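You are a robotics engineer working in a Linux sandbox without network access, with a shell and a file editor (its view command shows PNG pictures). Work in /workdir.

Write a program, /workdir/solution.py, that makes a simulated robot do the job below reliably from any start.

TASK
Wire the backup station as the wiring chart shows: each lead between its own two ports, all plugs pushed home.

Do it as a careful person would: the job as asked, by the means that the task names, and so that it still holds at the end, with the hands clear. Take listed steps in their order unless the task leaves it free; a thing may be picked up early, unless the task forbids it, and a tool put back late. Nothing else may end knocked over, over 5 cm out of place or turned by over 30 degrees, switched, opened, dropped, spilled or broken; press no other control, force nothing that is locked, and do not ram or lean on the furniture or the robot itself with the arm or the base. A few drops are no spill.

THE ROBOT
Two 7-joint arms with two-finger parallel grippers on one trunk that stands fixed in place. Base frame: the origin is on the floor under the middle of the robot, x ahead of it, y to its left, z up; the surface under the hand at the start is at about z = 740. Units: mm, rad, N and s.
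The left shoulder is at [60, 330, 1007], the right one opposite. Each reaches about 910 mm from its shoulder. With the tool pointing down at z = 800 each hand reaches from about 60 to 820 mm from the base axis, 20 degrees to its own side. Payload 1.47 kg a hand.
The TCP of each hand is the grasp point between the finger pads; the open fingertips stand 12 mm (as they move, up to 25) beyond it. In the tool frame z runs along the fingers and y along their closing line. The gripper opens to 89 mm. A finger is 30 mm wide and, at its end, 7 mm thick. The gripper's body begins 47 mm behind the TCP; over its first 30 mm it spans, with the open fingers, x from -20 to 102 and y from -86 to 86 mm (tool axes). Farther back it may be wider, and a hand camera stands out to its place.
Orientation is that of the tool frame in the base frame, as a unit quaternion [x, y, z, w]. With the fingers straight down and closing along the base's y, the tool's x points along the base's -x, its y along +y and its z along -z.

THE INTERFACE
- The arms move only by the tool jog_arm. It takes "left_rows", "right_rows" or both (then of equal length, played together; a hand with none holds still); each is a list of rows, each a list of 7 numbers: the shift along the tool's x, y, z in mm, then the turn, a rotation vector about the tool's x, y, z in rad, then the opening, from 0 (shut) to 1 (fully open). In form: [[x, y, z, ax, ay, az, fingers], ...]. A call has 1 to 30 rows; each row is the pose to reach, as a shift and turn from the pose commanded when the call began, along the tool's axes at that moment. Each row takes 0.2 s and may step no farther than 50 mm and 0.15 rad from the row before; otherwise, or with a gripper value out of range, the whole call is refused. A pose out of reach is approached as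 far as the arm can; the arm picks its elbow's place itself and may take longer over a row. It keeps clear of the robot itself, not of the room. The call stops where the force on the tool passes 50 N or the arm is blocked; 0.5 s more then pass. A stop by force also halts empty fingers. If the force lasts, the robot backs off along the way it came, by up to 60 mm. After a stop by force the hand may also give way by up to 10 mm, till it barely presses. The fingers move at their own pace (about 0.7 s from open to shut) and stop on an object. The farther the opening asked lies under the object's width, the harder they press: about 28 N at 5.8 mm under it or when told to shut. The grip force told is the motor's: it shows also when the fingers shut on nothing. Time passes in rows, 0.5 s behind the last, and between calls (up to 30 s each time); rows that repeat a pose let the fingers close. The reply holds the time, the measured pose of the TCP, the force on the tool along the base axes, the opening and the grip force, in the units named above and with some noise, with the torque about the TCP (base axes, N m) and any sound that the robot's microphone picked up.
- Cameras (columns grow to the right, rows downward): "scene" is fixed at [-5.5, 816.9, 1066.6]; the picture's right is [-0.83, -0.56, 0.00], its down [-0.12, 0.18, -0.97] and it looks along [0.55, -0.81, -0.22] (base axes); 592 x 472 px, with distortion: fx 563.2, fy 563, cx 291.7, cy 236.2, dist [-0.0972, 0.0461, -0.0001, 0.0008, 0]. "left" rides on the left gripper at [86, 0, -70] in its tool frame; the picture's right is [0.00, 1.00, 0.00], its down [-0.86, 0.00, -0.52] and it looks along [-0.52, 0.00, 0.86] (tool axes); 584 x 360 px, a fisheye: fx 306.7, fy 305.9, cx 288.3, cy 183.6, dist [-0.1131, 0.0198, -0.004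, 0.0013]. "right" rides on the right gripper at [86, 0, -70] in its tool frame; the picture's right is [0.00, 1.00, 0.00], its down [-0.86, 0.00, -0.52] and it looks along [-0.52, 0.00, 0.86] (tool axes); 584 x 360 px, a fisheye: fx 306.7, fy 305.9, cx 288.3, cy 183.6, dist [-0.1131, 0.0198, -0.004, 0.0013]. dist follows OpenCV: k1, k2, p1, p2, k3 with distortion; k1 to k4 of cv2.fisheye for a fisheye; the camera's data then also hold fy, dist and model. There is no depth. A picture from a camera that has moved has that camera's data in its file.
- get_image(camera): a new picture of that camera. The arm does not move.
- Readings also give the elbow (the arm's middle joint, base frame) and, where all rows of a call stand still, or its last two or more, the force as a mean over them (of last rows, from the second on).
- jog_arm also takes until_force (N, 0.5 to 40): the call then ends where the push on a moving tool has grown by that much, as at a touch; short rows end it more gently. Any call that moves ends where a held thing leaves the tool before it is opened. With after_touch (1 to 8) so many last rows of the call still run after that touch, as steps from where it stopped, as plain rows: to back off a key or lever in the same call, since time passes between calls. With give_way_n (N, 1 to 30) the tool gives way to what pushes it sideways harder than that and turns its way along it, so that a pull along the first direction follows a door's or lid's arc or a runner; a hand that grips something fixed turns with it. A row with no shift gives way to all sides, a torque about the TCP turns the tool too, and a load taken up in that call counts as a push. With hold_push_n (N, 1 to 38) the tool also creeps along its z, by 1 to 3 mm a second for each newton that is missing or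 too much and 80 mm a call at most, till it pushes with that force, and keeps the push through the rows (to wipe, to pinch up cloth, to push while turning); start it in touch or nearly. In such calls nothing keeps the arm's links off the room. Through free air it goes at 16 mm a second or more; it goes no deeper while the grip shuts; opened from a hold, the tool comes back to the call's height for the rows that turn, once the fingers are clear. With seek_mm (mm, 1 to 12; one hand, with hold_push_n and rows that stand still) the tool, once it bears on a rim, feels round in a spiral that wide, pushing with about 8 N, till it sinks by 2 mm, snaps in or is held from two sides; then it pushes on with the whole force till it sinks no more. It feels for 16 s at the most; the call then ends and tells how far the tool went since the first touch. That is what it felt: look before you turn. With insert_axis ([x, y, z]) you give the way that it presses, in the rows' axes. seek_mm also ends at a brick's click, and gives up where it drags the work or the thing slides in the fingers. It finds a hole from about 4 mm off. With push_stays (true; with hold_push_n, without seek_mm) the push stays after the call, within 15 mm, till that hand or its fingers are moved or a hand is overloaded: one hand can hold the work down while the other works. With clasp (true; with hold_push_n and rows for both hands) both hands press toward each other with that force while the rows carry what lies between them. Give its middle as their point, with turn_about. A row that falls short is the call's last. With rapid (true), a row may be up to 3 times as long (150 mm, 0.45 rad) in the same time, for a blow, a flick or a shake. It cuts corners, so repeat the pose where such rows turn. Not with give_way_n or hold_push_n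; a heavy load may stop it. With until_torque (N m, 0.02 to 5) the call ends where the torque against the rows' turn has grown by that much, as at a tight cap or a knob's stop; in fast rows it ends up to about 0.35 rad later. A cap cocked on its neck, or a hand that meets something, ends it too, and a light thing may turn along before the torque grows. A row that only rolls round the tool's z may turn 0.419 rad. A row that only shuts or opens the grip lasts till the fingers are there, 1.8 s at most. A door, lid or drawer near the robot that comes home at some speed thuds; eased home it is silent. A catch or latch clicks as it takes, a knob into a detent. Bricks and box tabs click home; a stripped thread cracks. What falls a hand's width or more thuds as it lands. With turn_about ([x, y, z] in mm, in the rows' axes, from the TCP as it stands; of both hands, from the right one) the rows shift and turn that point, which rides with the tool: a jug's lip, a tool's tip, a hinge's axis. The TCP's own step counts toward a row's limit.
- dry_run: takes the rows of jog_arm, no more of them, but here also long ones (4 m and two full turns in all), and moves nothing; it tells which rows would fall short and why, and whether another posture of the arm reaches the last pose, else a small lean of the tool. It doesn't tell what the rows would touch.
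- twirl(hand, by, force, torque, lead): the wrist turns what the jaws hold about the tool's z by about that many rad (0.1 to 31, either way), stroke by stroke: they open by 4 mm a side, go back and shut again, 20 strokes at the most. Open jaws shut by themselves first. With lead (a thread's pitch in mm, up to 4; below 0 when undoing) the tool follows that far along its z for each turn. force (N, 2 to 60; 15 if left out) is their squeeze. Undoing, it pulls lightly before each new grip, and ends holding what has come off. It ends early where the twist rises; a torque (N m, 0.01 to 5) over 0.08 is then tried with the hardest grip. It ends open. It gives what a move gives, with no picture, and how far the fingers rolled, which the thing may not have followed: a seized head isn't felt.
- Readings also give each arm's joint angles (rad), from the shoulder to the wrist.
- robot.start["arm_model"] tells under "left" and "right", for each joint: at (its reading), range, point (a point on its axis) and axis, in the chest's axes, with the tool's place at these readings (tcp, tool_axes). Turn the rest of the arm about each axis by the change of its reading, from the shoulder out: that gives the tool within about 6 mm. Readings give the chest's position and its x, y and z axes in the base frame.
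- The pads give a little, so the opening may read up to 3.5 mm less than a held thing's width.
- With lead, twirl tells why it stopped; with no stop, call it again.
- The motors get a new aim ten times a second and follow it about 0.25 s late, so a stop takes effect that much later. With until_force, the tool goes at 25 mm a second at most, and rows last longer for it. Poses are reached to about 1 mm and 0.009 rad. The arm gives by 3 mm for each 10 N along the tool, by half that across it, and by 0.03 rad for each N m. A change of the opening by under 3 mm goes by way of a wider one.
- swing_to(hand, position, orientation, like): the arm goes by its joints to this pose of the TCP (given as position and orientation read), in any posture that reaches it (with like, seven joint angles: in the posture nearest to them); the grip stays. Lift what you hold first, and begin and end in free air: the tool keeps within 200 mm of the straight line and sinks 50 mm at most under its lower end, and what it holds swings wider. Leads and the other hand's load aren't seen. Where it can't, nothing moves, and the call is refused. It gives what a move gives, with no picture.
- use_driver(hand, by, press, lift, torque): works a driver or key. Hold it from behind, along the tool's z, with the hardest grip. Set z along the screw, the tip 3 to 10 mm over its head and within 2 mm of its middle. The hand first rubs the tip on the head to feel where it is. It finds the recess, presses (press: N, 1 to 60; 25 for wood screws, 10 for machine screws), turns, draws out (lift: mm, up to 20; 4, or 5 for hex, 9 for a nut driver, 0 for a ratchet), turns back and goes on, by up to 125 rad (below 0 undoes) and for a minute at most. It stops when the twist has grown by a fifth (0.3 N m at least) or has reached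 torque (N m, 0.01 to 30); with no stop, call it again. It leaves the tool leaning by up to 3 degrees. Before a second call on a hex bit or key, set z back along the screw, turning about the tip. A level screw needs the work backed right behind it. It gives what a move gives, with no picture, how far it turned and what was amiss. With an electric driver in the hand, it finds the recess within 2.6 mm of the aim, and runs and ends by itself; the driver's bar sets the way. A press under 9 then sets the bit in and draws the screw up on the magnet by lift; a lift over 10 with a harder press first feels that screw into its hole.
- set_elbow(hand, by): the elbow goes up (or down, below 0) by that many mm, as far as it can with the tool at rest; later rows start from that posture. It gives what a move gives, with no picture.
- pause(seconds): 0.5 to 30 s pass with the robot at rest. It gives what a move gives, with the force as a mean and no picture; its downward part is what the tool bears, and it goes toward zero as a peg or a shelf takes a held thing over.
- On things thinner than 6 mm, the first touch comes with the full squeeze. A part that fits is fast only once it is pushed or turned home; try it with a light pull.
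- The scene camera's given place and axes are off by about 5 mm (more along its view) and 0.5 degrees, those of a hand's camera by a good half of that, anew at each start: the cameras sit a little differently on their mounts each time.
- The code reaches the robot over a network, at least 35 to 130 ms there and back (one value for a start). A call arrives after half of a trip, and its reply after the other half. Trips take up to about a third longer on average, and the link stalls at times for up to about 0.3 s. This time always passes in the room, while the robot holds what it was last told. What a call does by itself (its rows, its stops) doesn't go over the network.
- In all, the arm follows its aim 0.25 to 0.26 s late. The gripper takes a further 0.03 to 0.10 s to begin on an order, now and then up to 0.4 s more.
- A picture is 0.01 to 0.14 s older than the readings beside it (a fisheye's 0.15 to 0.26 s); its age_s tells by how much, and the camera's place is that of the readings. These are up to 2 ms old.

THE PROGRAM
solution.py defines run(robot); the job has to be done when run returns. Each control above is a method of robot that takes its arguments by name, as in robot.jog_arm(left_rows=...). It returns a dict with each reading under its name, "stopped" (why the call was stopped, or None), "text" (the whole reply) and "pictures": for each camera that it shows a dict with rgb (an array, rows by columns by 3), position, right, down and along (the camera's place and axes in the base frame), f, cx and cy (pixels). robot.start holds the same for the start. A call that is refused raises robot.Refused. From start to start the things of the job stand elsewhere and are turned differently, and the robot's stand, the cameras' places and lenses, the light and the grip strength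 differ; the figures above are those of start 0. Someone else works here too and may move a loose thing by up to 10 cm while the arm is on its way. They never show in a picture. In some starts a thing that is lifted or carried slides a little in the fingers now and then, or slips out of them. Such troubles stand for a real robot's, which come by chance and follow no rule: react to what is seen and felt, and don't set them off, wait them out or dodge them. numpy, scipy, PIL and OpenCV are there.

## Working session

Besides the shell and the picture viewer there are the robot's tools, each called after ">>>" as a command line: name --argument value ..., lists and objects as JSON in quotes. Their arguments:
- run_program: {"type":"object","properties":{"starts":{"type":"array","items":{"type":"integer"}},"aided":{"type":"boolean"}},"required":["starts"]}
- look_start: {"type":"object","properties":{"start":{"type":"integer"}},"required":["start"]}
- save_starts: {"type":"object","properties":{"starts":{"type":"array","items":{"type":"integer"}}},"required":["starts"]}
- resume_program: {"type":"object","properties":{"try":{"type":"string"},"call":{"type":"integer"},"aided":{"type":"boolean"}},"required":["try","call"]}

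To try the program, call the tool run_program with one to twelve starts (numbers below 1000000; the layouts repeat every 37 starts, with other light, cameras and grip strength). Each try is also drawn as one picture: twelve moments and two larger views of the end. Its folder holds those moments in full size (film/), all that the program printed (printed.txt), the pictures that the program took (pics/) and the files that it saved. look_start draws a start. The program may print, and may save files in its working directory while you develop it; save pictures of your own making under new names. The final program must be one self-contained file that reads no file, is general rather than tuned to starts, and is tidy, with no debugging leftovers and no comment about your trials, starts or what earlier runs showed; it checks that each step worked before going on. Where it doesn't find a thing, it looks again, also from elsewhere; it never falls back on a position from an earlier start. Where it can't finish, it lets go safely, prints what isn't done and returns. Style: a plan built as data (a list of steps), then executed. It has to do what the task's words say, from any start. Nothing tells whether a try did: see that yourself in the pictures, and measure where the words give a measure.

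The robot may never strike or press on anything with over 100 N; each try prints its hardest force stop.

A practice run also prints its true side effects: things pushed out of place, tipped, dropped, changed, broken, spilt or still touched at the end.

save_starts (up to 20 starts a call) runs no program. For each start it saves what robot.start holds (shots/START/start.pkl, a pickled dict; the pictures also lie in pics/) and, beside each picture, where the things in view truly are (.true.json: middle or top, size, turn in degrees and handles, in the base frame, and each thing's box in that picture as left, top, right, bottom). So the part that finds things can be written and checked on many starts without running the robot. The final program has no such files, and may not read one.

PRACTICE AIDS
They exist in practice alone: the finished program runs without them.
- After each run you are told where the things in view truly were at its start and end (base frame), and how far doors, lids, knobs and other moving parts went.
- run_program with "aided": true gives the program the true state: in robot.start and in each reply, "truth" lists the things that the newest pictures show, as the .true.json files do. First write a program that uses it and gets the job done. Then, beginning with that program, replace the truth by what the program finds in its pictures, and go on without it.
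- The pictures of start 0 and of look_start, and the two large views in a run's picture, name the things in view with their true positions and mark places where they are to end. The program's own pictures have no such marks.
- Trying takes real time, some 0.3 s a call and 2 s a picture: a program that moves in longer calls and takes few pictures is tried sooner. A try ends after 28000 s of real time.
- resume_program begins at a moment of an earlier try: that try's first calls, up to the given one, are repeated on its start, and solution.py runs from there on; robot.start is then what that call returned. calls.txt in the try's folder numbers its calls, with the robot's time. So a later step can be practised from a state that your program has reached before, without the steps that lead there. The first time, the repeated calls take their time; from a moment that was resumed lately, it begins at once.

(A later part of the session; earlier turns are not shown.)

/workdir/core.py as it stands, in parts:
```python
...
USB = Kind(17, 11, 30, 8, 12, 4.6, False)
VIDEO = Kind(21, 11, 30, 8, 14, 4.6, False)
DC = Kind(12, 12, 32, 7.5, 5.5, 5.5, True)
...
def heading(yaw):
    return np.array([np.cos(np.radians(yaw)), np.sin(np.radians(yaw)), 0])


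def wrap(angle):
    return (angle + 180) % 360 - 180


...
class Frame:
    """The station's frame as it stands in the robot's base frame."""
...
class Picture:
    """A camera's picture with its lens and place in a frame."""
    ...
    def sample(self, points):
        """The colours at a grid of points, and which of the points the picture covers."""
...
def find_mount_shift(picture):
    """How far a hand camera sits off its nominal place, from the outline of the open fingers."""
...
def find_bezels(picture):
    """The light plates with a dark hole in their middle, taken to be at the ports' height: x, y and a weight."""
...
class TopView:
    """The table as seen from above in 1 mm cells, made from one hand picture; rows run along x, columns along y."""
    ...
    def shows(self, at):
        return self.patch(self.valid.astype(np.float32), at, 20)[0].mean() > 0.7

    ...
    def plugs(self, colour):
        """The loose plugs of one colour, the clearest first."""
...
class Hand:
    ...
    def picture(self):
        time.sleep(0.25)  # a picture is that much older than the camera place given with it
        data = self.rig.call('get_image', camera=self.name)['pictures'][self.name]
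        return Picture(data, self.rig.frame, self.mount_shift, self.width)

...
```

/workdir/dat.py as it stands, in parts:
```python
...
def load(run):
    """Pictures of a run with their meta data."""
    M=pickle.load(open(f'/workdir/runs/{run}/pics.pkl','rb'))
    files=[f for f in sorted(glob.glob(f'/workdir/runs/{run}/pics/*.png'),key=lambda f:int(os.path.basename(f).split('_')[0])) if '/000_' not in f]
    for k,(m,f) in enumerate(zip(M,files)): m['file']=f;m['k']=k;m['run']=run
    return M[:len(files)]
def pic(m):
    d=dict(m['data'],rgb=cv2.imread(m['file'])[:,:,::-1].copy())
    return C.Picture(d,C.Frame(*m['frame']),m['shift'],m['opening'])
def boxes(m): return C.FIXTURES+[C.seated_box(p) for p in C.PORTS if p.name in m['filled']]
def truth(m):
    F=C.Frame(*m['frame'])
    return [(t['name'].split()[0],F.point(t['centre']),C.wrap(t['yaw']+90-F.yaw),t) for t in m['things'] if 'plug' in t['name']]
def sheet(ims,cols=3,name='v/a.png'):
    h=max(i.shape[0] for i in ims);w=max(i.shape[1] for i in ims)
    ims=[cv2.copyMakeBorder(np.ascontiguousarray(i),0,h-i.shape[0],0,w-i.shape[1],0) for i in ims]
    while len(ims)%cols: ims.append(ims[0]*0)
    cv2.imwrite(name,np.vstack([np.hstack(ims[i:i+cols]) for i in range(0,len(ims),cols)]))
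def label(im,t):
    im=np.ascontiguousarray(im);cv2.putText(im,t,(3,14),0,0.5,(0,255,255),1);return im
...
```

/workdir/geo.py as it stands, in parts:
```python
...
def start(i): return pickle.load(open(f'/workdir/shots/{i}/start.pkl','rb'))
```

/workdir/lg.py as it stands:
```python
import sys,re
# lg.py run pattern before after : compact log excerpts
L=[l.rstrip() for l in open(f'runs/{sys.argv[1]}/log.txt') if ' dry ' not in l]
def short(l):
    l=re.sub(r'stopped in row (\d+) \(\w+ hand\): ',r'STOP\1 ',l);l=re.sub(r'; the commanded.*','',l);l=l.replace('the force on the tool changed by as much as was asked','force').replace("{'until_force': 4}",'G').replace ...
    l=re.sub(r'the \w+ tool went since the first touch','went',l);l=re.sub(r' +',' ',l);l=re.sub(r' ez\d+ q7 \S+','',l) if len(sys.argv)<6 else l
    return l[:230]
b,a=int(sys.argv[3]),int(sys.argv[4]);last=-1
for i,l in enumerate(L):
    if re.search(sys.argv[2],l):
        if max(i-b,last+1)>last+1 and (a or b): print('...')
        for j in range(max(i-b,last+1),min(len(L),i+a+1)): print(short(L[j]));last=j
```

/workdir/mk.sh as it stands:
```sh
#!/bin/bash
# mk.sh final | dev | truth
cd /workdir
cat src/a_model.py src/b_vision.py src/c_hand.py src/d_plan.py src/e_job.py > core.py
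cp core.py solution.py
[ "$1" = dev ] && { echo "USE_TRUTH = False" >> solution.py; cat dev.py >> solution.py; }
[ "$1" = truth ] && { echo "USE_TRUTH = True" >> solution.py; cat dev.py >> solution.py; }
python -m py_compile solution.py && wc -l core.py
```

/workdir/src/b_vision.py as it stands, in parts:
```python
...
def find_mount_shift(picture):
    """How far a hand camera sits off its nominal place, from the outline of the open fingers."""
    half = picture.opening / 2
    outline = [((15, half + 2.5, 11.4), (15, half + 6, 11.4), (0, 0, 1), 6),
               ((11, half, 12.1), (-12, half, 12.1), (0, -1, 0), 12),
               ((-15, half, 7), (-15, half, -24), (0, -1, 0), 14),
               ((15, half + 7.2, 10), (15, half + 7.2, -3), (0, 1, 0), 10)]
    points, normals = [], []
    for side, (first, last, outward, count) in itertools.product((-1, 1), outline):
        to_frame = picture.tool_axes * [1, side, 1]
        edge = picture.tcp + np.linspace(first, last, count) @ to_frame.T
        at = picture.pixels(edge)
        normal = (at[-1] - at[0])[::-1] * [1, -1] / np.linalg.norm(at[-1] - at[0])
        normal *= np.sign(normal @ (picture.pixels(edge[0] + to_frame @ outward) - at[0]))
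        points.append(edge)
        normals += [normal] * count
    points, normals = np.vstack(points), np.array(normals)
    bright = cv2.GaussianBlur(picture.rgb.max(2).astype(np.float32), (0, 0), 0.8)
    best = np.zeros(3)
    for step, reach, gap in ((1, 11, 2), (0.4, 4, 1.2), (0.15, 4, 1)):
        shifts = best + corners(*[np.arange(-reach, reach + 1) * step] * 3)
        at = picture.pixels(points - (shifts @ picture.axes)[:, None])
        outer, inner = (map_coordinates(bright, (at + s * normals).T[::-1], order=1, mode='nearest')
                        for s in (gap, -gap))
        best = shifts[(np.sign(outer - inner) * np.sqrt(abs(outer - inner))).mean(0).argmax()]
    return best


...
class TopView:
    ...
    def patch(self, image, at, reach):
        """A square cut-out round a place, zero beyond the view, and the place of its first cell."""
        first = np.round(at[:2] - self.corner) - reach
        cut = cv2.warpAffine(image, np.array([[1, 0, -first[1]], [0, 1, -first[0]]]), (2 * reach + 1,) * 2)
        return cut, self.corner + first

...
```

```bash
cd /workdir; cat > t5.py <<'EOF'
# detector on logged look pictures against truth
from dat import *
import sys, time, collections
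runs=sys.argv[1:]
S=collections.defaultdict(list);bad=[]
for run in runs:
    for m in load(run):
        if m['stack'][0]!='look': continue
        p=pic(m);v=C.TopView(p,boxes(m));T=truth(m);kind='close' if m['stack'][1]=='look_closely' else 'far'
        for col in C.LEADS:
            tt=[(at,yaw) for c,at,yaw,t in T if c==col and at[2]<22]
            if sum(1 for n in m['filled'] if n in dict(red=('hub DC IN','power station 19 V'),black=('monitor DC IN','power station 12 V'),white=('hub VIDEO','monitor VIDEO'),yellow=('desk drive DATA','hub USB 1'),blue=('card station DATA','hub USB 2'))[col])==2: continue
            f=v.plugs(col);used=set()
            for at,yaw in tt:
                if not v.shows(at): continue
                tgt=kind=='close' and m['target'][0]==col and np.linalg.norm((m['target'][1]-at)[:2])<20
                key=(col,'target' if tgt else kind)
                d=[np.linalg.norm((q.at-at)[:2]) for q in f]
                if not d or min(d)>14: S[key].append((np.nan,)*4); bad.append((run,m['k'],col,key[1],'MISS',at.round())); continue
                j=int(np.argmin(d));q=f[j];used.add(j)
                e=q.at-1.7*C.heading(q.yaw)-at;dy=(q.yaw-yaw+90)%180-90
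                S[key].append((e@C.heading(q.yaw),e@C.heading(q.yaw+90),dy,q.score))
                if tgt and (abs(dy)>6 or np.abs(S[key][-1][:2]).max()>3.5 or q.score<0.55): bad.append((run,m['k'],col,key[1],np.round(S[key][-1],2).tolist(),round(q.yaw)))
            for j,q in enumerate(f):
                if j not in used: bad.append((run,m['k'],col,kind,'FALSE',q.at.round(),round(q.score,2)))
for k in sorted(S):
    a=np.array(S[k]);ok=a[~np.isnan(a[:,0])]
    print(k,len(a),'miss',len(a)-len(ok),'mean',ok.mean(0),'sd',ok.std(0),'score %.2f min %.2f'%(ok[:,3].mean(),ok[:,3].min()))
for b in bad: print(*b)
EOF
time python t5.py 008_start0 008_start15 008_start16 008_start19 008_start24
```

```text
('black', 'close') 41 miss 8 mean [-0.1 -1.2  0.7  0.7] sd [3.5 1.6 4.2 0.1] score 0.69 min 0.43
('black', 'far') 55 miss 11 mean [2.4 0.5 1.5 0.6] sd [3.7 2.2 5.8 0.1] score 0.61 min 0.41
('black', 'target') 15 miss 1 mean [-1.3  0.   5.6  0.6] sd [3.3 1.5 9.  0.1] score 0.64 min 0.41
('blue', 'close') 21 miss 0 mean [-2.9 -0.5  0.5  0.7] sd [1.6 1.1 2.6 0.1] score 0.70 min 0.58
('blue', 'far') 41 miss 0 mean [-1.9  0.5 -0.3  0.7] sd [1.7 1.8 2.3 0.1] score 0.69 min 0.41
('blue', 'target') 8 miss 0 mean [-3.4 -0.3 -0.2  0.8] sd [1.1 0.6 0.4 0. ] score 0.77 min 0.74
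('red', 'close') 15 miss 4 mean [-0.3  0.7  0.5  0.7] sd [2.5 1.2 2.4 0.1] score 0.65 min 0.41
('red', 'far') 20 miss 1 mean [ 0.5  0.4 -0.7  0.6] sd [2.5 1.5 2.  0.1] score 0.63 min 0.42
('red', 'target') 11 miss 0 mean [-1.6  0.3 -0.2  0.7] sd [2.4 0.8 1.3 0. ] score 0.70 min 0.66
('white', 'close') 32 miss 1 mean [-0.9 -0.6 -6.   0.5] sd [ 4.4  2.7 22.   0.1] score 0.51 min 0.36
('white', 'far') 31 miss 2 mean [ 0.1  0.2 -5.4  0.5] sd [ 4.4  2.9 17.3  0.1] score 0.47 min 0.37
('white', 'target') 15 miss 2 mean [ 0.1  0.  -2.8  0.6] sd [4.2 2.  8.4 0.1] score 0.58 min 0.38
('yellow', 'close') 19 miss 1 mean [-2.4  0.6 -0.5  0.7] sd [1.5 2.3 2.2 0.1] score 0.71 min 0.53
('yellow', 'far') 50 miss 0 mean [-1.4  0.5 -1.6  0.7] sd [1.9 1.2 2.2 0.1] score 0.69 min 0.51
('yellow', 'target') 10 miss 0 mean [-2.1 -0.  -0.4  0.8] sd [0.4 0.5 1.1 0. ] score 0.80 min 0.73
008_start0 3 red close MISS [-128. -147.    5.]
008_start0 3 red close FALSE [-127. -163.    6.] 0.62
008_start0 5 red far MISS [-130. -156.    5.]
008_start0 5 red far FALSE [-139. -172.    6.] 0.62
008_start0 6 red target [-3.97, -0.09, 0.15, 0.69] 65
008_start0 6 black close MISS [-171.  -96.    5.]
008_start0 6 black close FALSE [-172. -114.    6.] 0.59
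008_start0 10 black target [-4.15, 0.01, -0.85, 0.65] 65
008_start0 13 white target [-4.44, 1.26, -0.85, 0.64] 104
008_start0 16 black close FALSE [-219.  -74.    6.] 0.38
008_start0 16 white target [-4.81, 0.39, -1.85, 0.58] 106
008_start0 16 yellow close FALSE [-153.  236.    6.] 0.56
008_start0 25 blue target [-4.74, -0.28, 0.15, 0.76] 98
008_start0 27 blue far FALSE [-75. 213.   6.] 0.43
008_start0 28 blue target [-4.88, -0.28, 0.15, 0.76] 98
008_start0 31 black target [-4.61, -1.87, -0.85, 0.7] 73
008_start15 1 black far MISS [-228.  -45.    6.]
008_start15 1 black far MISS [-177.  -27.    6.]
008_start15 1 black far FALSE [-230.  -30.    6.] 0.52
008_start15 1 black far FALSE [-179.  -12.    6.] 0.52
008_start15 4 red close MISS [-97. -68.   5.]
008_start15 4 red close FALSE [-95. -90.   6.] 0.6
008_start15 4 white close FALSE [-8. 37.  6.] 0.38
008_start15 6 red far FALSE [ -78. -287.    6.] 0.46
008_start15 6 red far FALSE [ -91. -270.    6.] 0.43
008_start15 7 red target [-4.14, -0.2, 0.02, 0.7] 75
008_start15 10 black target [-4.17, 0.28, -0.98, 0.71] 109
008_start15 15 black target [-4.09, 0.16, 11.02, 0.65] -11
008_start15 15 black close FALSE [-110. -391.    6.] 0.39
008_start15 17 black target [-4.59, 1.66, 2.02, 0.7] 37
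008_start15 17 black close FALSE [-191. -355.    6.] 0.53
008_start15 18 white target [3.93, -0.12, -2.98, 0.65] 86
008_start15 20 white far FALSE [-11.  38.   6.] 0.36
008_start15 21 white target MISS [-16.  32.   4.]
008_start15 22 black far MISS [-132. -433.    5.]
008_start15 22 black far FALSE [-127. -410.    6.] 0.37
008_start15 24 black far FALSE [-202. -356.    6.] 0.46
008_start15 27 black far FALSE [-174. -367.    6.] 0.5
008_start15 28 black far FALSE [-143. -439.    6.] 0.47
008_start15 30 black far FALSE [-202. -356.    6.] 0.51
008_start15 46 black far FALSE [-144. -440.    6.] 0.46
008_start15 48 black far MISS [-132. -433.    5.]
008_start15 48 black far FALSE [-146. -444.    6.] 0.57
008_start15 51 black far FALSE [-174. -367.    6.] 0.52
008_start15 52 black far FALSE [-144. -439.    6.] 0.49
008_start15 54 black far MISS [-132. -433.    5.]
008_start15 54 black far FALSE [-146. -444.    6.] 0.57
008_start15 54 black far FALSE [-203. -356.    6.] 0.45
008_start15 58 white far FALSE [-11.  37.   6.] 0.37
008_start15 60 black far MISS [-132. -433.    5.]
008_start15 60 black far FALSE [-146. -444.    6.] 0.56
008_start15 60 black far FALSE [-202. -356.    6.] 0.47
008_start16 1 red far FALSE [-116.  624.    6.] 0.36
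008_start16 2 black far FALSE [-142. -152.    6.] 0.64
008_start16 2 black far FALSE [-107. -139.    6.] 0.49
008_start16 3 black close MISS [-98. -77.   5.]
008_start16 3 black close FALSE [-98. -93.   6.] 0.63
008_start16 3 black close FALSE [-107. -141.    6.] 0.39
008_start16 3 white close FALSE [-66. -52.   6.] 0.42
008_start16 4 red close MISS [ -88. -168.    5.]
008_start16 4 red close FALSE [ -88. -188.    6.] 0.59
008_start16 4 red close FALSE [ -63. -303.    6.] 0.41
008_start16 4 red close FALSE [ -85. -281.    6.] 0.41
008_start16 4 black close MISS [-45. -68.   5.]
008_start16 4 black close FALSE [-46. -89.   6.] 0.5
008_start16 7 black target [1.07, 3.53, 1.06, 0.64] 100
008_start16 7 black close FALSE [-123. -146.    6.] 0.55
008_start16 8 black close FALSE [-105. -119.    6.] 0.42
008_start16 10 black far FALSE [ -98. -161.    6.] 0.48
008_start16 10 black far FALSE [-164. -154.    6.] 0.47
008_start16 10 black far FALSE [-136. -155.    6.] 0.45
008_start16 10 yellow far FALSE [-152.  273.    6.] 0.48
008_start16 11 black close FALSE [-114. -124.    6.] 0.51
008_start16 11 black close FALSE [-156. -148.    6.] 0.39
008_start16 12 black close FALSE [-104. -118.    6.] 0.43
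008_start16 13 black close FALSE [-105. -121.    6.] 0.43
008_start16 13 white close FALSE [-123.   21.    6.] 0.4
008_start16 13 white close FALSE [-53. -55.   6.] 0.37
008_start16 15 black far FALSE [ -93. -217.    6.] 0.45
008_start16 15 white far FALSE [ -68. -181.    6.] 0.4
008_start16 16 white target [-4.74, 0.29, 0.06, 0.66] 77
008_start16 16 white close FALSE [-39. -47.   6.] 0.39
008_start16 18 white far MISS [-123.  -15.    4.]
008_start16 19 black close MISS [-112. -146.    8.]
008_start16 19 black close FALSE [-113. -126.    6.] 0.44
008_start16 19 white target [1.43, -0.67, -1.94, 0.51] 84
008_start16 19 white close FALSE [-141. -149.    6.] 0.37
008_start16 21 black far MISS [-115. -138.    8.]
008_start16 21 black far FALSE [-121. -124.    6.] 0.58
008_start16 21 black far FALSE [-163. -137.    6.] 0.41
008_start16 21 black far FALSE [ -93. -190.    6.] 0.4
008_start16 25 black far FALSE [-159. -137.    6.] 0.35
008_start16 31 black far MISS [-115. -138.    8.]
008_start16 31 black far FALSE [-122. -123.    6.] 0.49
008_start16 31 black far FALSE [-171. -136.    6.] 0.37
008_start16 35 black target [7.54, -2.18, 19.06, 0.41] 121
008_start16 35 black close FALSE [ 48. -92.   6.] 0.39
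008_start16 36 black close FALSE [-106. -178.    6.] 0.47
008_start16 36 black close FALSE [-103. -192.    6.] 0.39
008_start16 36 black close FALSE [-152. -186.    6.] 0.38
008_start16 36 black close FALSE [-122. -219.    6.] 0.38
008_start16 37 black target [-3.89, -0.55, 19.06, 0.66] 106
008_start16 37 black close FALSE [-107. -185.    6.] 0.44
008_start16 37 black close FALSE [-151. -195.    6.] 0.4
008_start16 37 black close FALSE [ -99. -195.    6.] 0.4
008_start16 39 black target MISS [-151. -261.    7.]
008_start16 39 black close FALSE [-156. -277.    6.] 0.58
008_start16 39 black close FALSE [-192. -311.    6.] 0.43
008_start16 42 black target [-3.36, 1.19, 26.06, 0.61] 63
008_start16 42 black close FALSE [-164. -205.    6.] 0.46
008_start19 2 white far FALSE [-33. 246.   6.] 0.37
008_start19 3 white target [-1.95, -5.73, -9.1, 0.51] 73
008_start19 6 white target [6.49, 1.59, 12.9, 0.54] 90
008_start19 7 white target [-1.53, 0.6, -7.1, 0.55] 87
008_start19 8 yellow close MISS [-136.  314.    4.]
008_start19 11 red close MISS [ -97. -172.    5.]
008_start19 11 red close FALSE [ -99. -190.    6.] 0.46
008_start19 11 white target [5.24, -0.84, -1.1, 0.65] -25
008_start19 12 red close FALSE [-100. -191.    6.] 0.42
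008_start19 13 white target [3.54, -1.38, -1.1, 0.75] -29
008_start19 15 black far MISS [-177.  -87.    5.]
008_start19 15 black far FALSE [-172. -101.    6.] 0.59
008_start19 15 black far FALSE [-218. -127.    6.] 0.52
008_start19 15 blue far FALSE [-210.  -26.    6.] 0.49
008_start19 16 blue close FALSE [-211.  -20.    6.] 0.41
008_start19 18 black far FALSE [-228.  -81.    6.] 0.4
008_start19 22 blue target [-4.07, -1.36, -0.1, 0.75] 112
008_start19 23 blue close FALSE [-179.  160.    6.] 0.6
008_start19 23 blue close FALSE [-145.   96.    6.] 0.39
008_start19 26 blue target [-3.65, -1.01, -0.1, 0.81] 135
008_start24 1 black far FALSE [-142.  621.    6.] 0.38
008_start24 1 white far MISS [-26.   7.   5.]
008_start24 2 black far MISS [-177.  -44.    6.]
008_start24 2 black far FALSE [-171.  -62.    6.] 0.56
008_start24 4 red target [-4.16, -0.29, -0.59, 0.71] 37
008_start24 4 red close FALSE [-197. -143.    6.] 0.38
008_start24 4 yellow close FALSE [-217.  172.    6.] 0.37
008_start24 6 black far MISS [-177.  -45.    5.]
008_start24 6 black far FALSE [-177.  -62.    6.] 0.63
008_start24 7 white target [-2.98, 2.09, 0.41, 0.45] 84
008_start24 8 black close MISS [-177.  -45.    5.]
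008_start24 8 black close FALSE [-175.  -61.    6.] 0.61
008_start24 9 black close MISS [-177.  -45.    5.]
008_start24 9 black close FALSE [-175.  -64.    6.] 0.62
008_start24 12 white target [-4.27, 2.26, -26.59, 0.38] 90
008_start24 13 white close MISS [-108.  -42.   16.]
008_start24 14 black close MISS [-179.  -48.    5.]
008_start24 14 black close FALSE [-177.  -65.    6.] 0.59
008_start24 14 white target MISS [-82. -23.   4.]
008_start24 14 yellow close FALSE [-155.  168.    6.] 0.46
008_start24 19 black close MISS [-179.  -48.    5.]
008_start24 19 white target [5.1, 0.58, 2.41, 0.65] 62
008_start24 19 yellow close FALSE [-215.  164.    6.] 0.47
real	1m40.205s
user	1m31.292s
sys	0m1.936s
```

```bash
cd /workdir; cat > t4.py <<'EOF'
from dat import *
TY=np.array([375,255,153,91,29,-33,-140,-210,-314,-376])
D=[]
for run,o in(('008_start0',(548.7,0)),('008_start15',(548.7,50)),('008_start16',(598.7,50)),('008_start19',(698.7,-50)),('008_start24',(698.7,-100))):
    M=load(run)
    for m in M:
        m['frame']=((*o,740),0);p=pic(m)
        for x,y,w in C.find_bezels(p):
            k=abs(TY-y).argmin()
            if abs(x)<15 and abs(y-TY[k])<10: D.append((x,y-TY[k],w,*(np.array([x,y])-p.eye[:2])/(p.eye[2]-36),p.eye[2],k,int(run[9:])*2+(m['hand']=='left'),m['stack'][0]=='insert'))
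D=np.array(D);print(len(D))
for name,sel in(('all',D[:,2]>0),('insert',D[:,8]>0),('look',D[:,8]==0)):
    d=D[sel]
    print(name,len(d),'x vs slope',np.polyfit(d[:,3],d[:,0],1),'y vs slope',np.polyfit(d[:,4],d[:,1],1),d[:,:2].std(0))
for g in np.unique(D[:,7]):
    for ins in (0,1):
        d=D[(D[:,7]==g)&(D[:,8]==ins)]
        if len(d)>3:
            c=np.polyfit(d[:,4],d[:,1],1);print(g,ins,len(d),'x',d[:,0].mean().round(1),d[:,0].std().round(1),'y slope,off',c,'res',(d[:,1]-np.polyval(c,d[:,4])).std().round(1))
for k in range(10):
    d=D[D[:,6]==k];print(k,len(d),d[:,:2].mean(0),d[:,:2].std(0))
EOF
python t4.py
```

```text
639
all 639 x vs slope [-1.1 -1.2] y vs slope [-1.7 -0.4] [1.6 3.2]
insert 161 x vs slope [-0.6 -2.5] y vs slope [-1.7 -0.1] [1.3 4. ]
look 478 x vs slope [-0.9 -1.4] y vs slope [-1.8 -0.5] [1.5 2.9]
1.0 0 64 x -2.2 1.4 y slope,off [-2.2  1.1] res 1.5
1.0 1 28 x -3.4 1.0 y slope,off [-1.6  1.4] res 1.5
30.0 0 42 x -3.3 0.6 y slope,off [-2.1 -0.9] res 1.0
30.0 1 4 x -4.7 0.3 y slope,off [-2.1  1. ] res 0.7
31.0 0 87 x -2.2 1.7 y slope,off [-2.1  1. ] res 1.5
31.0 1 30 x -4.6 0.9 y slope,off [-1.8  0.7] res 1.2
32.0 0 8 x -2.7 1.1 y slope,off [-2.7  0.5] res 0.3
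33.0 0 93 x -3.1 1.1 y slope,off [-2.3 -0.6] res 0.9
33.0 1 33 x -4.5 0.7 y slope,off [-2.1 -0.2] res 0.9
38.0 0 32 x -2.4 1.3 y slope,off [-1.5 -3.2] res 1.4
38.0 1 12 x -2.9 1.1 y slope,off [-1.7 -2.4] res 1.6
39.0 0 52 x -1.8 1.1 y slope,off [-1.  -1.5] res 1.6
39.0 1 17 x -3.3 0.7 y slope,off [-1.4 -1.2] res 0.7
48.0 0 85 x -1.6 1.7 y slope,off [-1.9 -0.9] res 1.1
48.0 1 23 x -3.4 1.7 y slope,off [-1.8 -0.6] res 1.3
49.0 0 15 x -2.0 1.1 y slope,off [-1.6 -0.2] res 0.8
49.0 1 12 x -4.5 1.5 y slope,off [-2.3 -0.2] res 1.2
0 13 [-2.7 -2.1] [1.2 2.2]
1 89 [-2.8 -2.7] [1.5 3.1]
2 68 [-3.2 -2.7] [1.2 2.7]
3 88 [-3.2 -1.6] [1.3 3.4]
4 88 [-3.2 -1.2] [1.2 3.2]
5 57 [-2.8 -0.6] [1.1 2.8]
6 65 [-2.6 -0. ] [1.6 2.7]
7 89 [-2.3  0.7] [1.6 2.5]
8 27 [-1.4  0.5] [2.  1.5]
9 55 [-1.9  2.1] [2.2 2.4]
```

```bash
cd /workdir; cat > crops.py <<'EOF'
from dat import *
import sys
col=sys.argv[1];ims=[]
for run in sys.argv[2:]:
    for m in load(run):
        if m['stack'][:2]!=['look','look_closely'] or m['target'][0] not in col: continue
        p=pic(m)
        for c,at,yaw,t in truth(m):
            if c==m['target'][0] and np.linalg.norm((m['target'][1]-at)[:2])<20:
                if abs(C.wrap(yaw-m['target'][2]))>90: yaw+=180
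                u,v=np.mgrid[45:-65:-0.4,30:-30:-0.4]
                P=at*[1,1,0]+u[...,None]*C.heading(yaw)+v[...,None]*C.heading(yaw+90)+[0,0,7]
                im=p.sample(P)[0][:,:,::-1];im=np.clip(im*150/np.median(im),0,255).astype(np.uint8)
                ims.append(label(im,f"{run[9:]} {m['k']}"))
sheet(ims,10)
EOF
python crops.py white,black 008_start0 008_start15 008_start16 008_start19 008_start24
```

```text
(no output)
```

View /workdir/v/a.png

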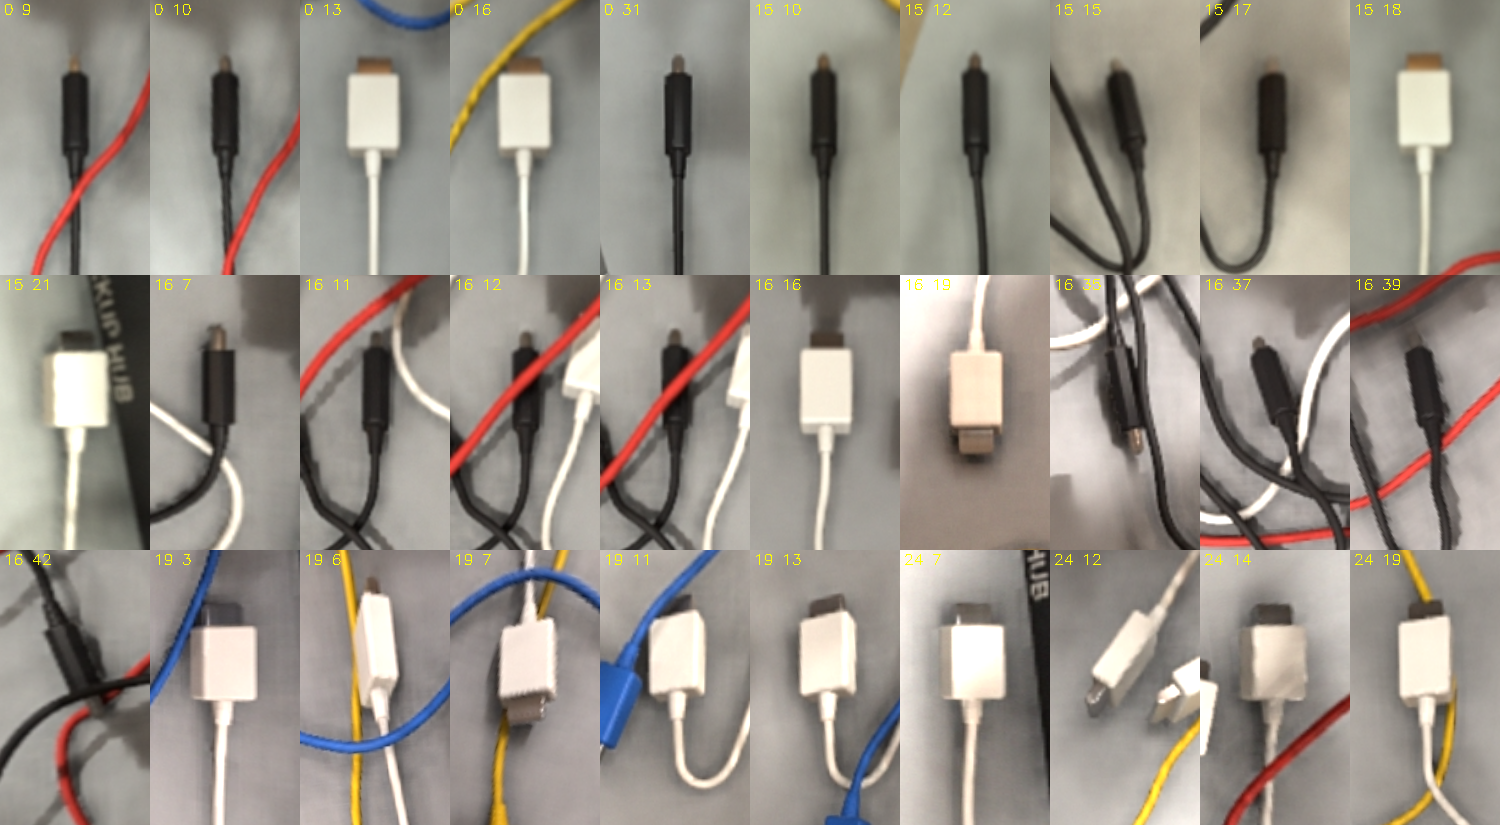

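```bash
cd /workdir; cat > t6.py <<'EOF'
import core as C, numpy as np, json
from geo import start
np.set_printoptions(precision=2,suppress=True)
S=[];R=[]
for i in range(40):
    s=start(i);F=C.Frame()
    for h in('left','right'):
        p=C.Picture(s['pictures'][h],F,opening=s[h+'_grip_width']);sh=C.find_mount_shift(p);S.append(sh)
        from scipy.spatial.transform import Rotation as Ro
        A=Ro.from_quat(s[h+'_orientation']).as_matrix()
        R.append(np.r_[A.T@(np.array(s['pictures'][h]['position'])-s[h+'_position']),Ro.from_matrix(A.T@p.tool_axes).as_rotvec(degrees=True)])
S=np.array(S);R=np.array(R);print(S.mean(0),S.std(0));print(R.mean(0),R.std(0))
print((S@C.EYE_AXES).mean(0),(S@C.EYE_AXES).std(0))
EOF
python t6.py; python lg.py 008_start16 'pop' 14 3 | head -80
```

```text
[ 0.03 -0.36  1.54] [1.92 1.9  3.2 ]
[ 86.27  -0.03 -69.94  -0.01   0.08  -0.02] [0.29 0.28 0.16 0.05 0.06 0.05]
[-0.49  0.03  1.51] [2.32 1.92 2.91]
...
 #195 t200.3 l [-100.7 -100.6 96.1]y93p14r-0 F[ 0. -0. -1.] w22.1
 #196 t201.4 l [-101. -86. 126.1]y93p6r-0 F[-0. 0. -0.] w22.1
 #197 PIC 13 ['look', 'look_closely']
 -> look_closely (view,black@[-100.1 -75.4]/92/s0.90)
choose_grip black@[-100.1 -75.4]/92/s0.90 monitor DC IN
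 -> choose_grip Grip(left [-99.7 -87.4 29.2]y92p14r0 turn0 home=[ -28. -210. 59.2]y0p14r0)
pick black@[-100.1 -75.4]/92/s0.90 Grip(left [-99.7 -87.4 29.2]y92p14r0 turn0 home=[ -28. -210. 59.2]y0p14r0)
 #199 t203.6 l [-100.7 -85.2 97.5]y92p14r-0 F[ 0. -1. 2.] w22.1
 #200 t204.8 l [-99.8 -85.6 47.3]y92p14r-0 F[ 0. -0. -0.] w22.1
 #201 t205.5 l [-99.8 -87.7 46.5]y92p14r-0 F[-0. 1. -1.] w22.1
 #202 t207.9 l [-98.6 -87.4 29.6]y92p14r-0 F[1. 1. 2.] w22.3 G
 #203 t209.1 l [-97.6 -86.7 30.5]y92p15r-0 F[4. 1. 4.] w12.7
insert monitor DC IN Grip(left [-99.7 -87.4 29.2]y92p14r0 turn0 home=[ -28. -210. 59.2]y0p14r0)
 #204 t210.3 l [-99.5 -86. 94.4]y92p14r0 F[ 4. 3. -3.] w12.7
 #205 t213.3 l [ -70.2 -210.3 96. ]y-0p14r0 F[-1. -0. -0.] w12.7 heard: pop
 #206 t214.2 l [ -70. -209.4 60.7]y-0p14r0 F[-0. -0. 1.] w12.7
 #207 PIC 14 ['insert', 'connect']
 #208 t215.6 l [ -44.8 -207.9 60.1]y-0p14r0 F[-0. -1. -1.] w12.7
```

```bash
cd /workdir; python - <<'EOF'
import re
s=open('src/b_vision.py').read()
s=s.replace("    half = picture.opening / 2\n    outline = [((15","    half = picture.opening / 2 + 0.5\n    outline = [((15")
open('src/b_vision.py','w').write(s)
EOF
./mk.sh truth; python t6.py; cat > tv.py <<'EOF'
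from dat import *
import sys
ims=[]
for a in sys.argv[2:]:
    run,k=a.split(':');m=load(run)[int(k)];v=C.TopView(pic(m),boxes(m));col=sys.argv[1]
    at=[t[1] for t in truth(m) if t[0]==col and t[1][2]<22 and v.shows(t[1])];at=np.mean(at,0) if at else v.picture.tcp
    for im in (v.rgb[:,:,::-1].copy()*1.2,np.dstack([v.maps[col]*255]*3)):
        c=v.patch(im.astype(np.float32),at,90)[0][::-1,::-1]
        ims.append(label(cv2.resize(np.clip(c,0,255).astype(np.uint8),None,fx=2,fy=2),a[4:]))
sheet(ims,4)
EOF
python tv.py white 008_start24:14 008_start24:12 008_start15:21 008_start19:3 008_start16:18 008_start24:1
```

```text
1014 core.py
[ 0.03 -0.64  0.31] [1.93 1.91 3.25]
[ 86.27  -0.03 -69.94  -0.01   0.08  -0.02] [0.29 0.28 0.16 0.05 0.06 0.05]
[0.38 0.03 0.6 ] [2.34 1.93 2.95]
```

View /workdir/v/a.png

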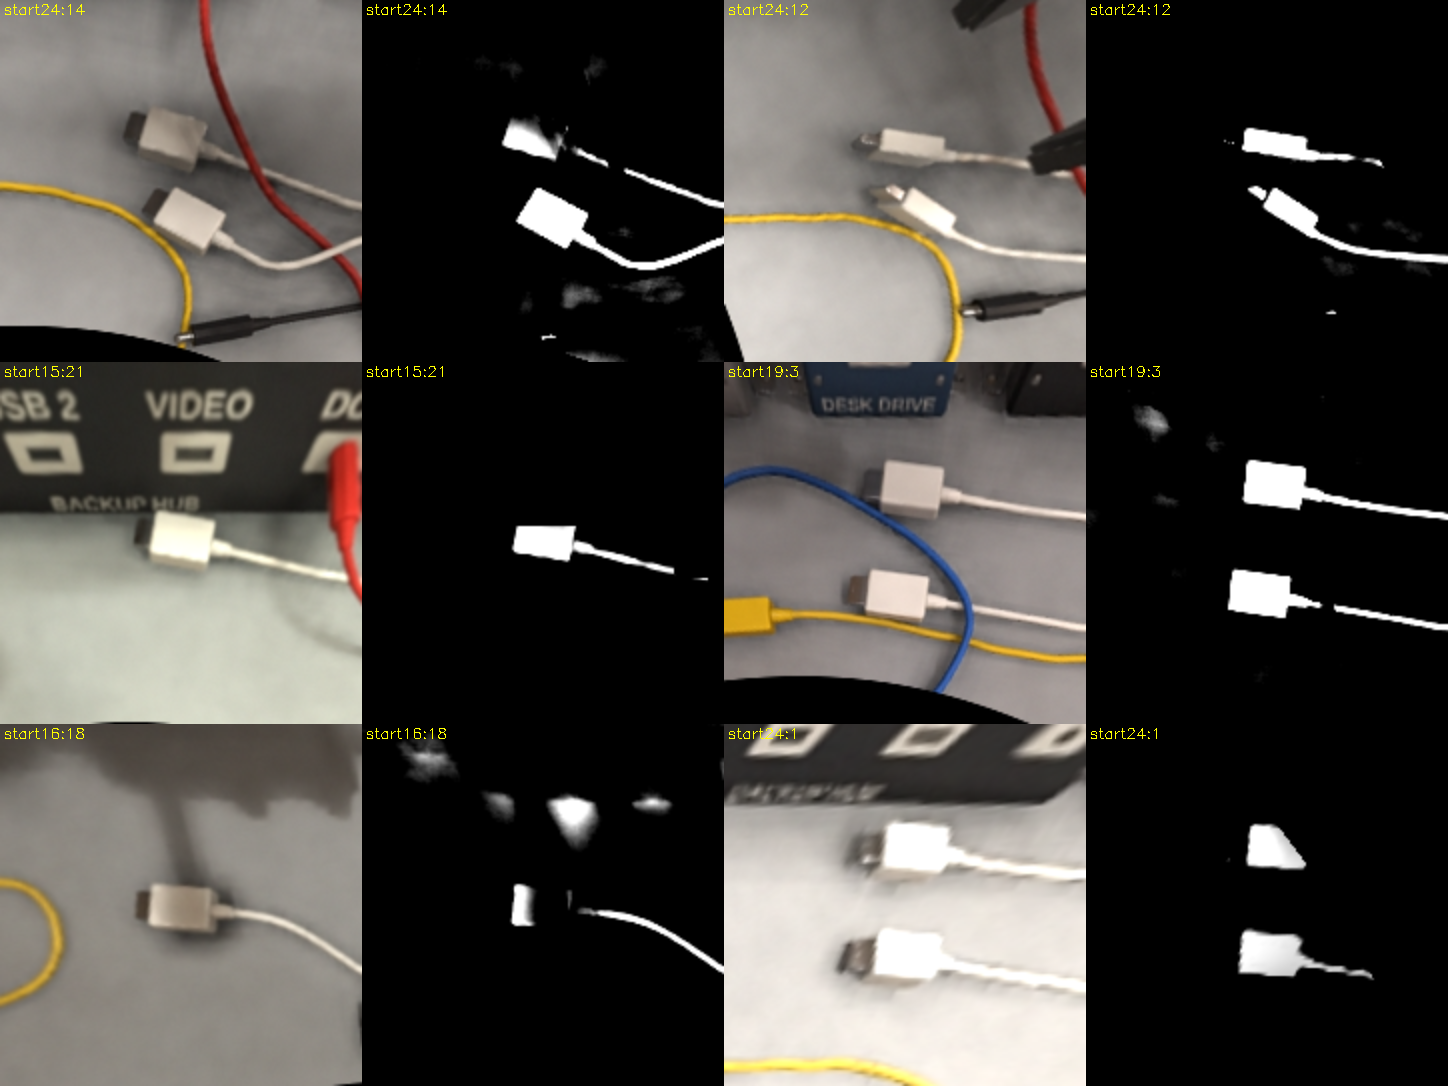

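```bash
cd /workdir; python dat.py 008_start24:7,8,12,13,14,19 008_start19:3,6,7; python lg.py 008_start24 '^(pick|put_down|  -> put_down|rake|  !!)|PIC' 0 0 | sed -n 8,60p | cut -c1-170
```

```text
 #41 PIC 4 ['look', 'look_closely']
pick red@[-117.9 -56.3]/38/s0.90 Grip(right [-125.4 -62. 28.1]y38p8r0 turn0 home=[ -25.5 -315. 58.1]y0p8r0)
 #50 PIC 5 ['insert', 'connect']
 #60 PIC 6 ['look', 'connect']
 #63 PIC 7 ['look', 'look_closely']
pick white@[-26.6 3.7]/84/s0.90 Grip(right [-43. 5.6 29.9]y-6p20r0 turn-90 home=None)
put_down
 -> put_down white@[-125. -60.]/0/s0.90
 #82 PIC 8 ['look', 'look_closely']
rake Grip(right [ -75.5 -145. 28.1]y10p8r0 turn0 home=[-25.5 -32. 58.1]y0p8r0) 10
 #95 PIC 9 ['look', 'look_closely']
pick red@[ -67.2 -143.2]/15/s0.90 Grip(right [ -76.3 -145.6 28.1]y15p8r0 turn0 home=[-25.5 -32. 58.1]y0p8r0)
 #105 PIC 10 ['insert', 'connect']
 #114 PIC 11 ['look', 'connect']
 !! choose_grip no grip reaches the black plug
 !! connect no grip reaches the black plug
 !! choose_grip no grip reaches the black plug
 !! connect no grip reaches the black plug
 !! choose_grip no grip reaches the black plug
 !! connect no grip reaches the black plug
 !! choose_grip no grip reaches the black plug
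 !! connect no grip reaches the black plug
 !! choose_grip no grip reaches the black plug
 !! connect no grip reaches the black plug
 !! choose_grip no grip reaches the black plug
 !! connect no grip reaches the black plug
 #201 PIC 12 ['look', 'look_closely']
rake Grip(right [-103.1 17.3 28.1]y-63p8r0 turn0 home=[ -26.5 -141. 58.6]y0p8r0) -60
 #214 PIC 13 ['look', 'look_closely']
pick white@[-87.6 -21.8]/79/s0.90 Grip(right [-103.8 -18.6 29.9]y-11p20r0 turn-90 home=None)
 !! pick a finger came down on something beside the white plug
 !! connect a finger came down on something beside the white plug
 #232 PIC 14 ['look', 'look_closely']
pick white@[-82.5 -24.2]/-107/s0.90 Grip(right [-77.5 -8.4 29.9]y-107p20r0 turn0 home=[ -31.5 -141. 60.4]y0p20r0)
 #242 PIC 15 ['insert', 'connect']
 !! insert the white plug did not go into monitor VIDEO
 !! connect the white plug did not go into monitor VIDEO
put_down
 -> put_down white@[-157. 20.]/0/s0.90
 #269 PIC 16 ['look', 'look_closely']
pick white@[-162.5 4.5]/-115/s0.90 Grip(right [-157.6 14.8 28.1]y-115p8r0 turn0 home=[ -26.5 -141. 58.6]y0p8r0)
 #281 PIC 17 ['insert', 'connect']
 #295 PIC 18 ['look', 'connect']
 #299 PIC 19 ['look', 'look_closely']
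pick white@[-119.8 18.2]/60/s0.90 Grip(left [-126.9 6.1 29.2]y60p14r0 turn0 home=[-29. 30. 59.7]y0p14r0)
 #310 PIC 20 ['insert', 'connect']
 !! connect the left hand fell short: out of reach
 #323 PIC 21 ['look', 'look_closely']
pick yellow@[-154.6 171.3]/127/s0.90 Grip(left [-147.8 162.1 28.1]y127p8r0 turn0 home=[-26.5 154. 58.6]y0p8r0)
 #333 PIC 22 ['insert', 'connect']
 #342 PIC 23 ['look', 'connect']
 #345 PIC 24 ['look', 'look_closely']
pick yellow@[-221.2 186. ]/116/s0.90 Grip(left [-216.3 175.6 28.1]y116p8r0 turn0 home=[-26.5 257. 58.6]y0p8r0)
```

View /workdir/v/a.png

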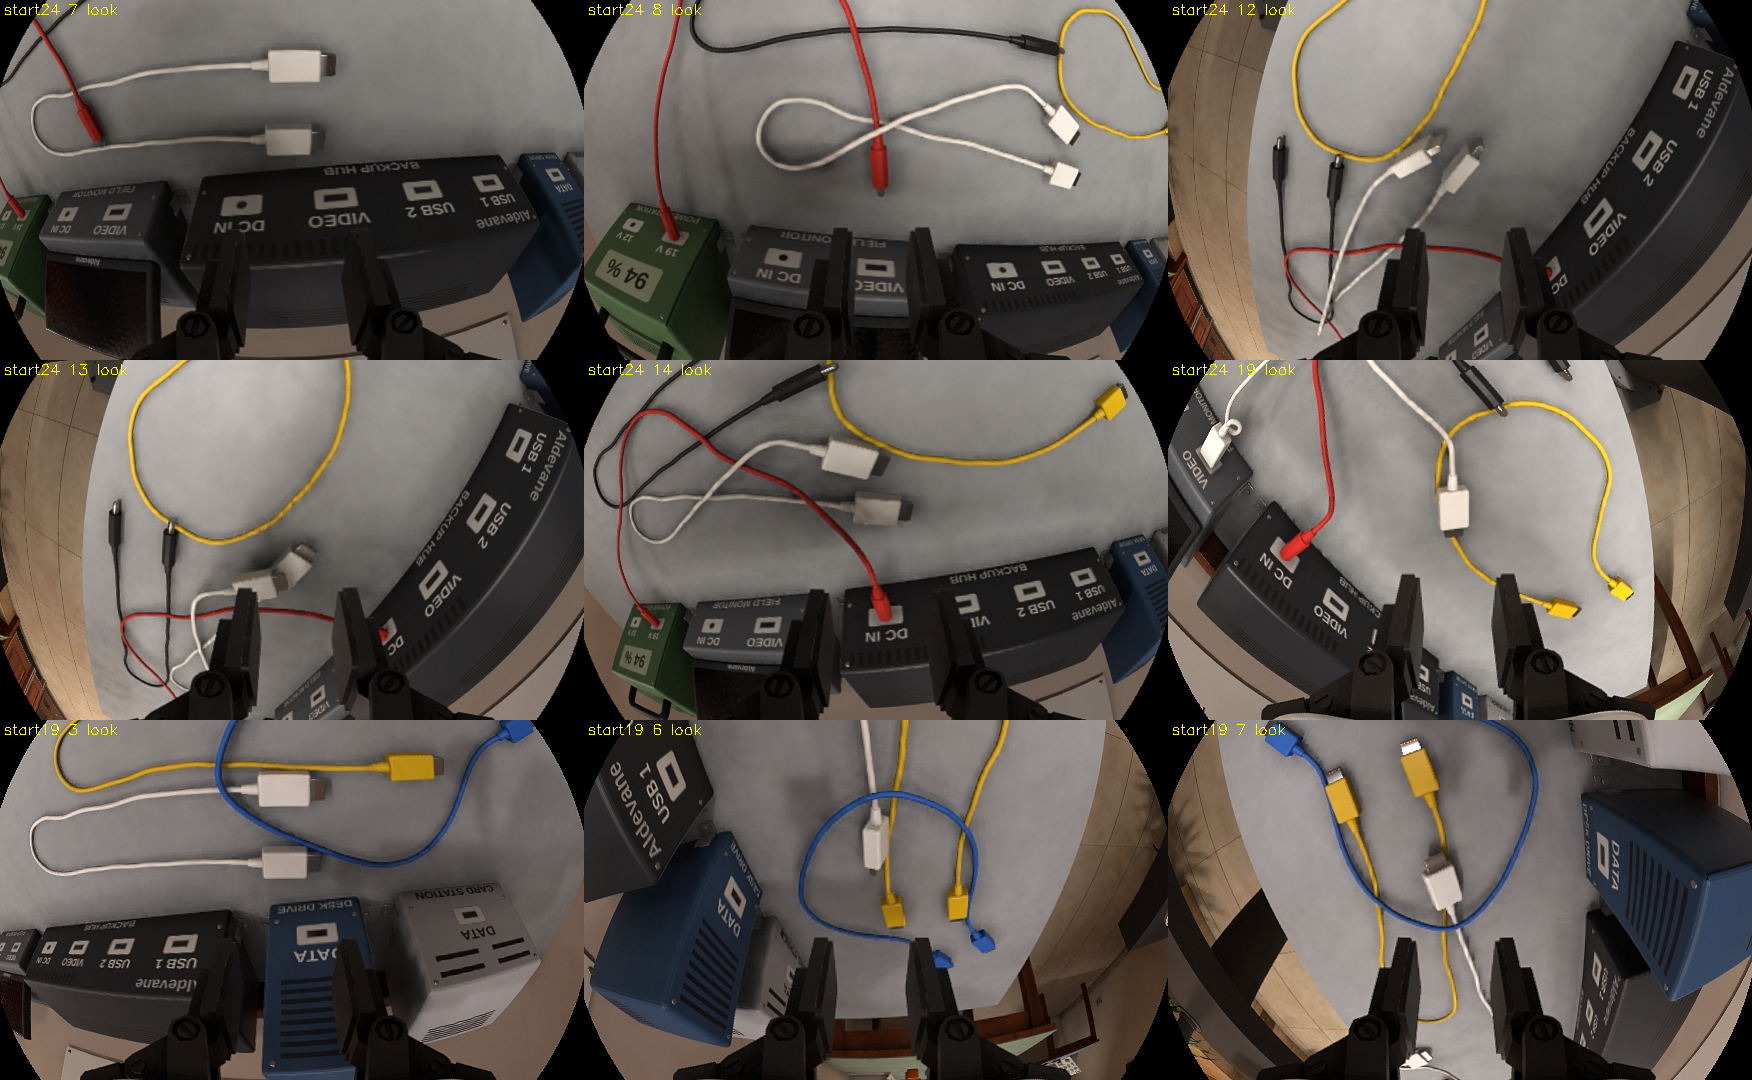

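```bash
cd /workdir; cat > top.py <<'EOF'
# top.py run:k ... : pictures rectified onto the table with a 50 mm grid
from dat import *
import sys
def top(m,z=12,s=1.0,yr=(-480,200)):
    p=pic(m);x,y=np.mgrid[40:-300:-1/s,yr[1]:yr[0]:-1/s]
    im,ok=p.sample(np.dstack([x,y,np.full_like(x,z)]));im=np.clip(im*ok[...,None]*1.15,0,255).astype(np.uint8)[:,:,::-1].copy()
    for gx in range(0,-300,-100):
        for gy in range(-500,601,100): cv2.drawMarker(im,(int((yr[1]-gy)*s),int((40-gx)*s)),(0,255,0) if gy else (255,0,255),0,7)
    return label(im,f"{m['run'][4:]} {m['k']} n{len(m['filled'])}")
if __name__=='__main__':
    ims=[]
    for run in sys.argv[2:]:
        M=load(run)
        for n in map(int,sys.argv[1].split(',')):
            c=[m for m in M if m['stack'][:2]==['look','connect'] and len(m['filled'])==n]
            if c: ims.append(top(c[0],s=0.8))
    sheet(ims,3)
EOF
python top.py 1,2,4 008_start0 008_start15 008_start16 008_start19 008_start24; python - <<'EOF'
from dat import *
for run,k in(('008_start24',12),('008_start24',14),('008_start19',6),('008_start19',7),('008_start19',11)):
    print([(t[1].round(),t[3]['size'],t[3]['tilt'],t[3]['foot_top_z']) for t in truth(load(run)[k]) if t[0]=='white'])
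EOF
```

```text
[(array([-99.,   9.,   9.]), [21.0, 11.0, 49.0], 90, [740.0, 761.0]), (array([-130.,    5.,   13.]), [21.0, 11.0, 49.0], 106, [737.0, 771.0])]
[(array([-82., -23.,   4.]), [21.0, 11.0, 49.0], 90, [740.0, 751.0]), (array([-125.,  -31.,    7.]), [21.0, 11.0, 49.0], 82, [739.0, 756.0])]
[(array([-97., 245.,  11.]), [21.0, 11.0, 49.0], 92, [740.0, 765.0]), (array([-201.,   15.,    9.]), [21.0, 11.0, 49.0], 93, [739.0, 761.0])]
[(array([-105.,  245.,   10.]), [21.0, 11.0, 49.0], 97, [739.0, 763.0]), (array([-200.,   14.,    8.]), [21.0, 11.0, 49.0], 90, [740.0, 758.0])]
[(array([ -14., -137.,   36.]), [21.0, 11.0, 49.0], 87, [770.0, 784.0]), (array([-167.,  -31.,    8.]), [21.0, 11.0, 49.0], 90, [740.0, 758.0])]
```

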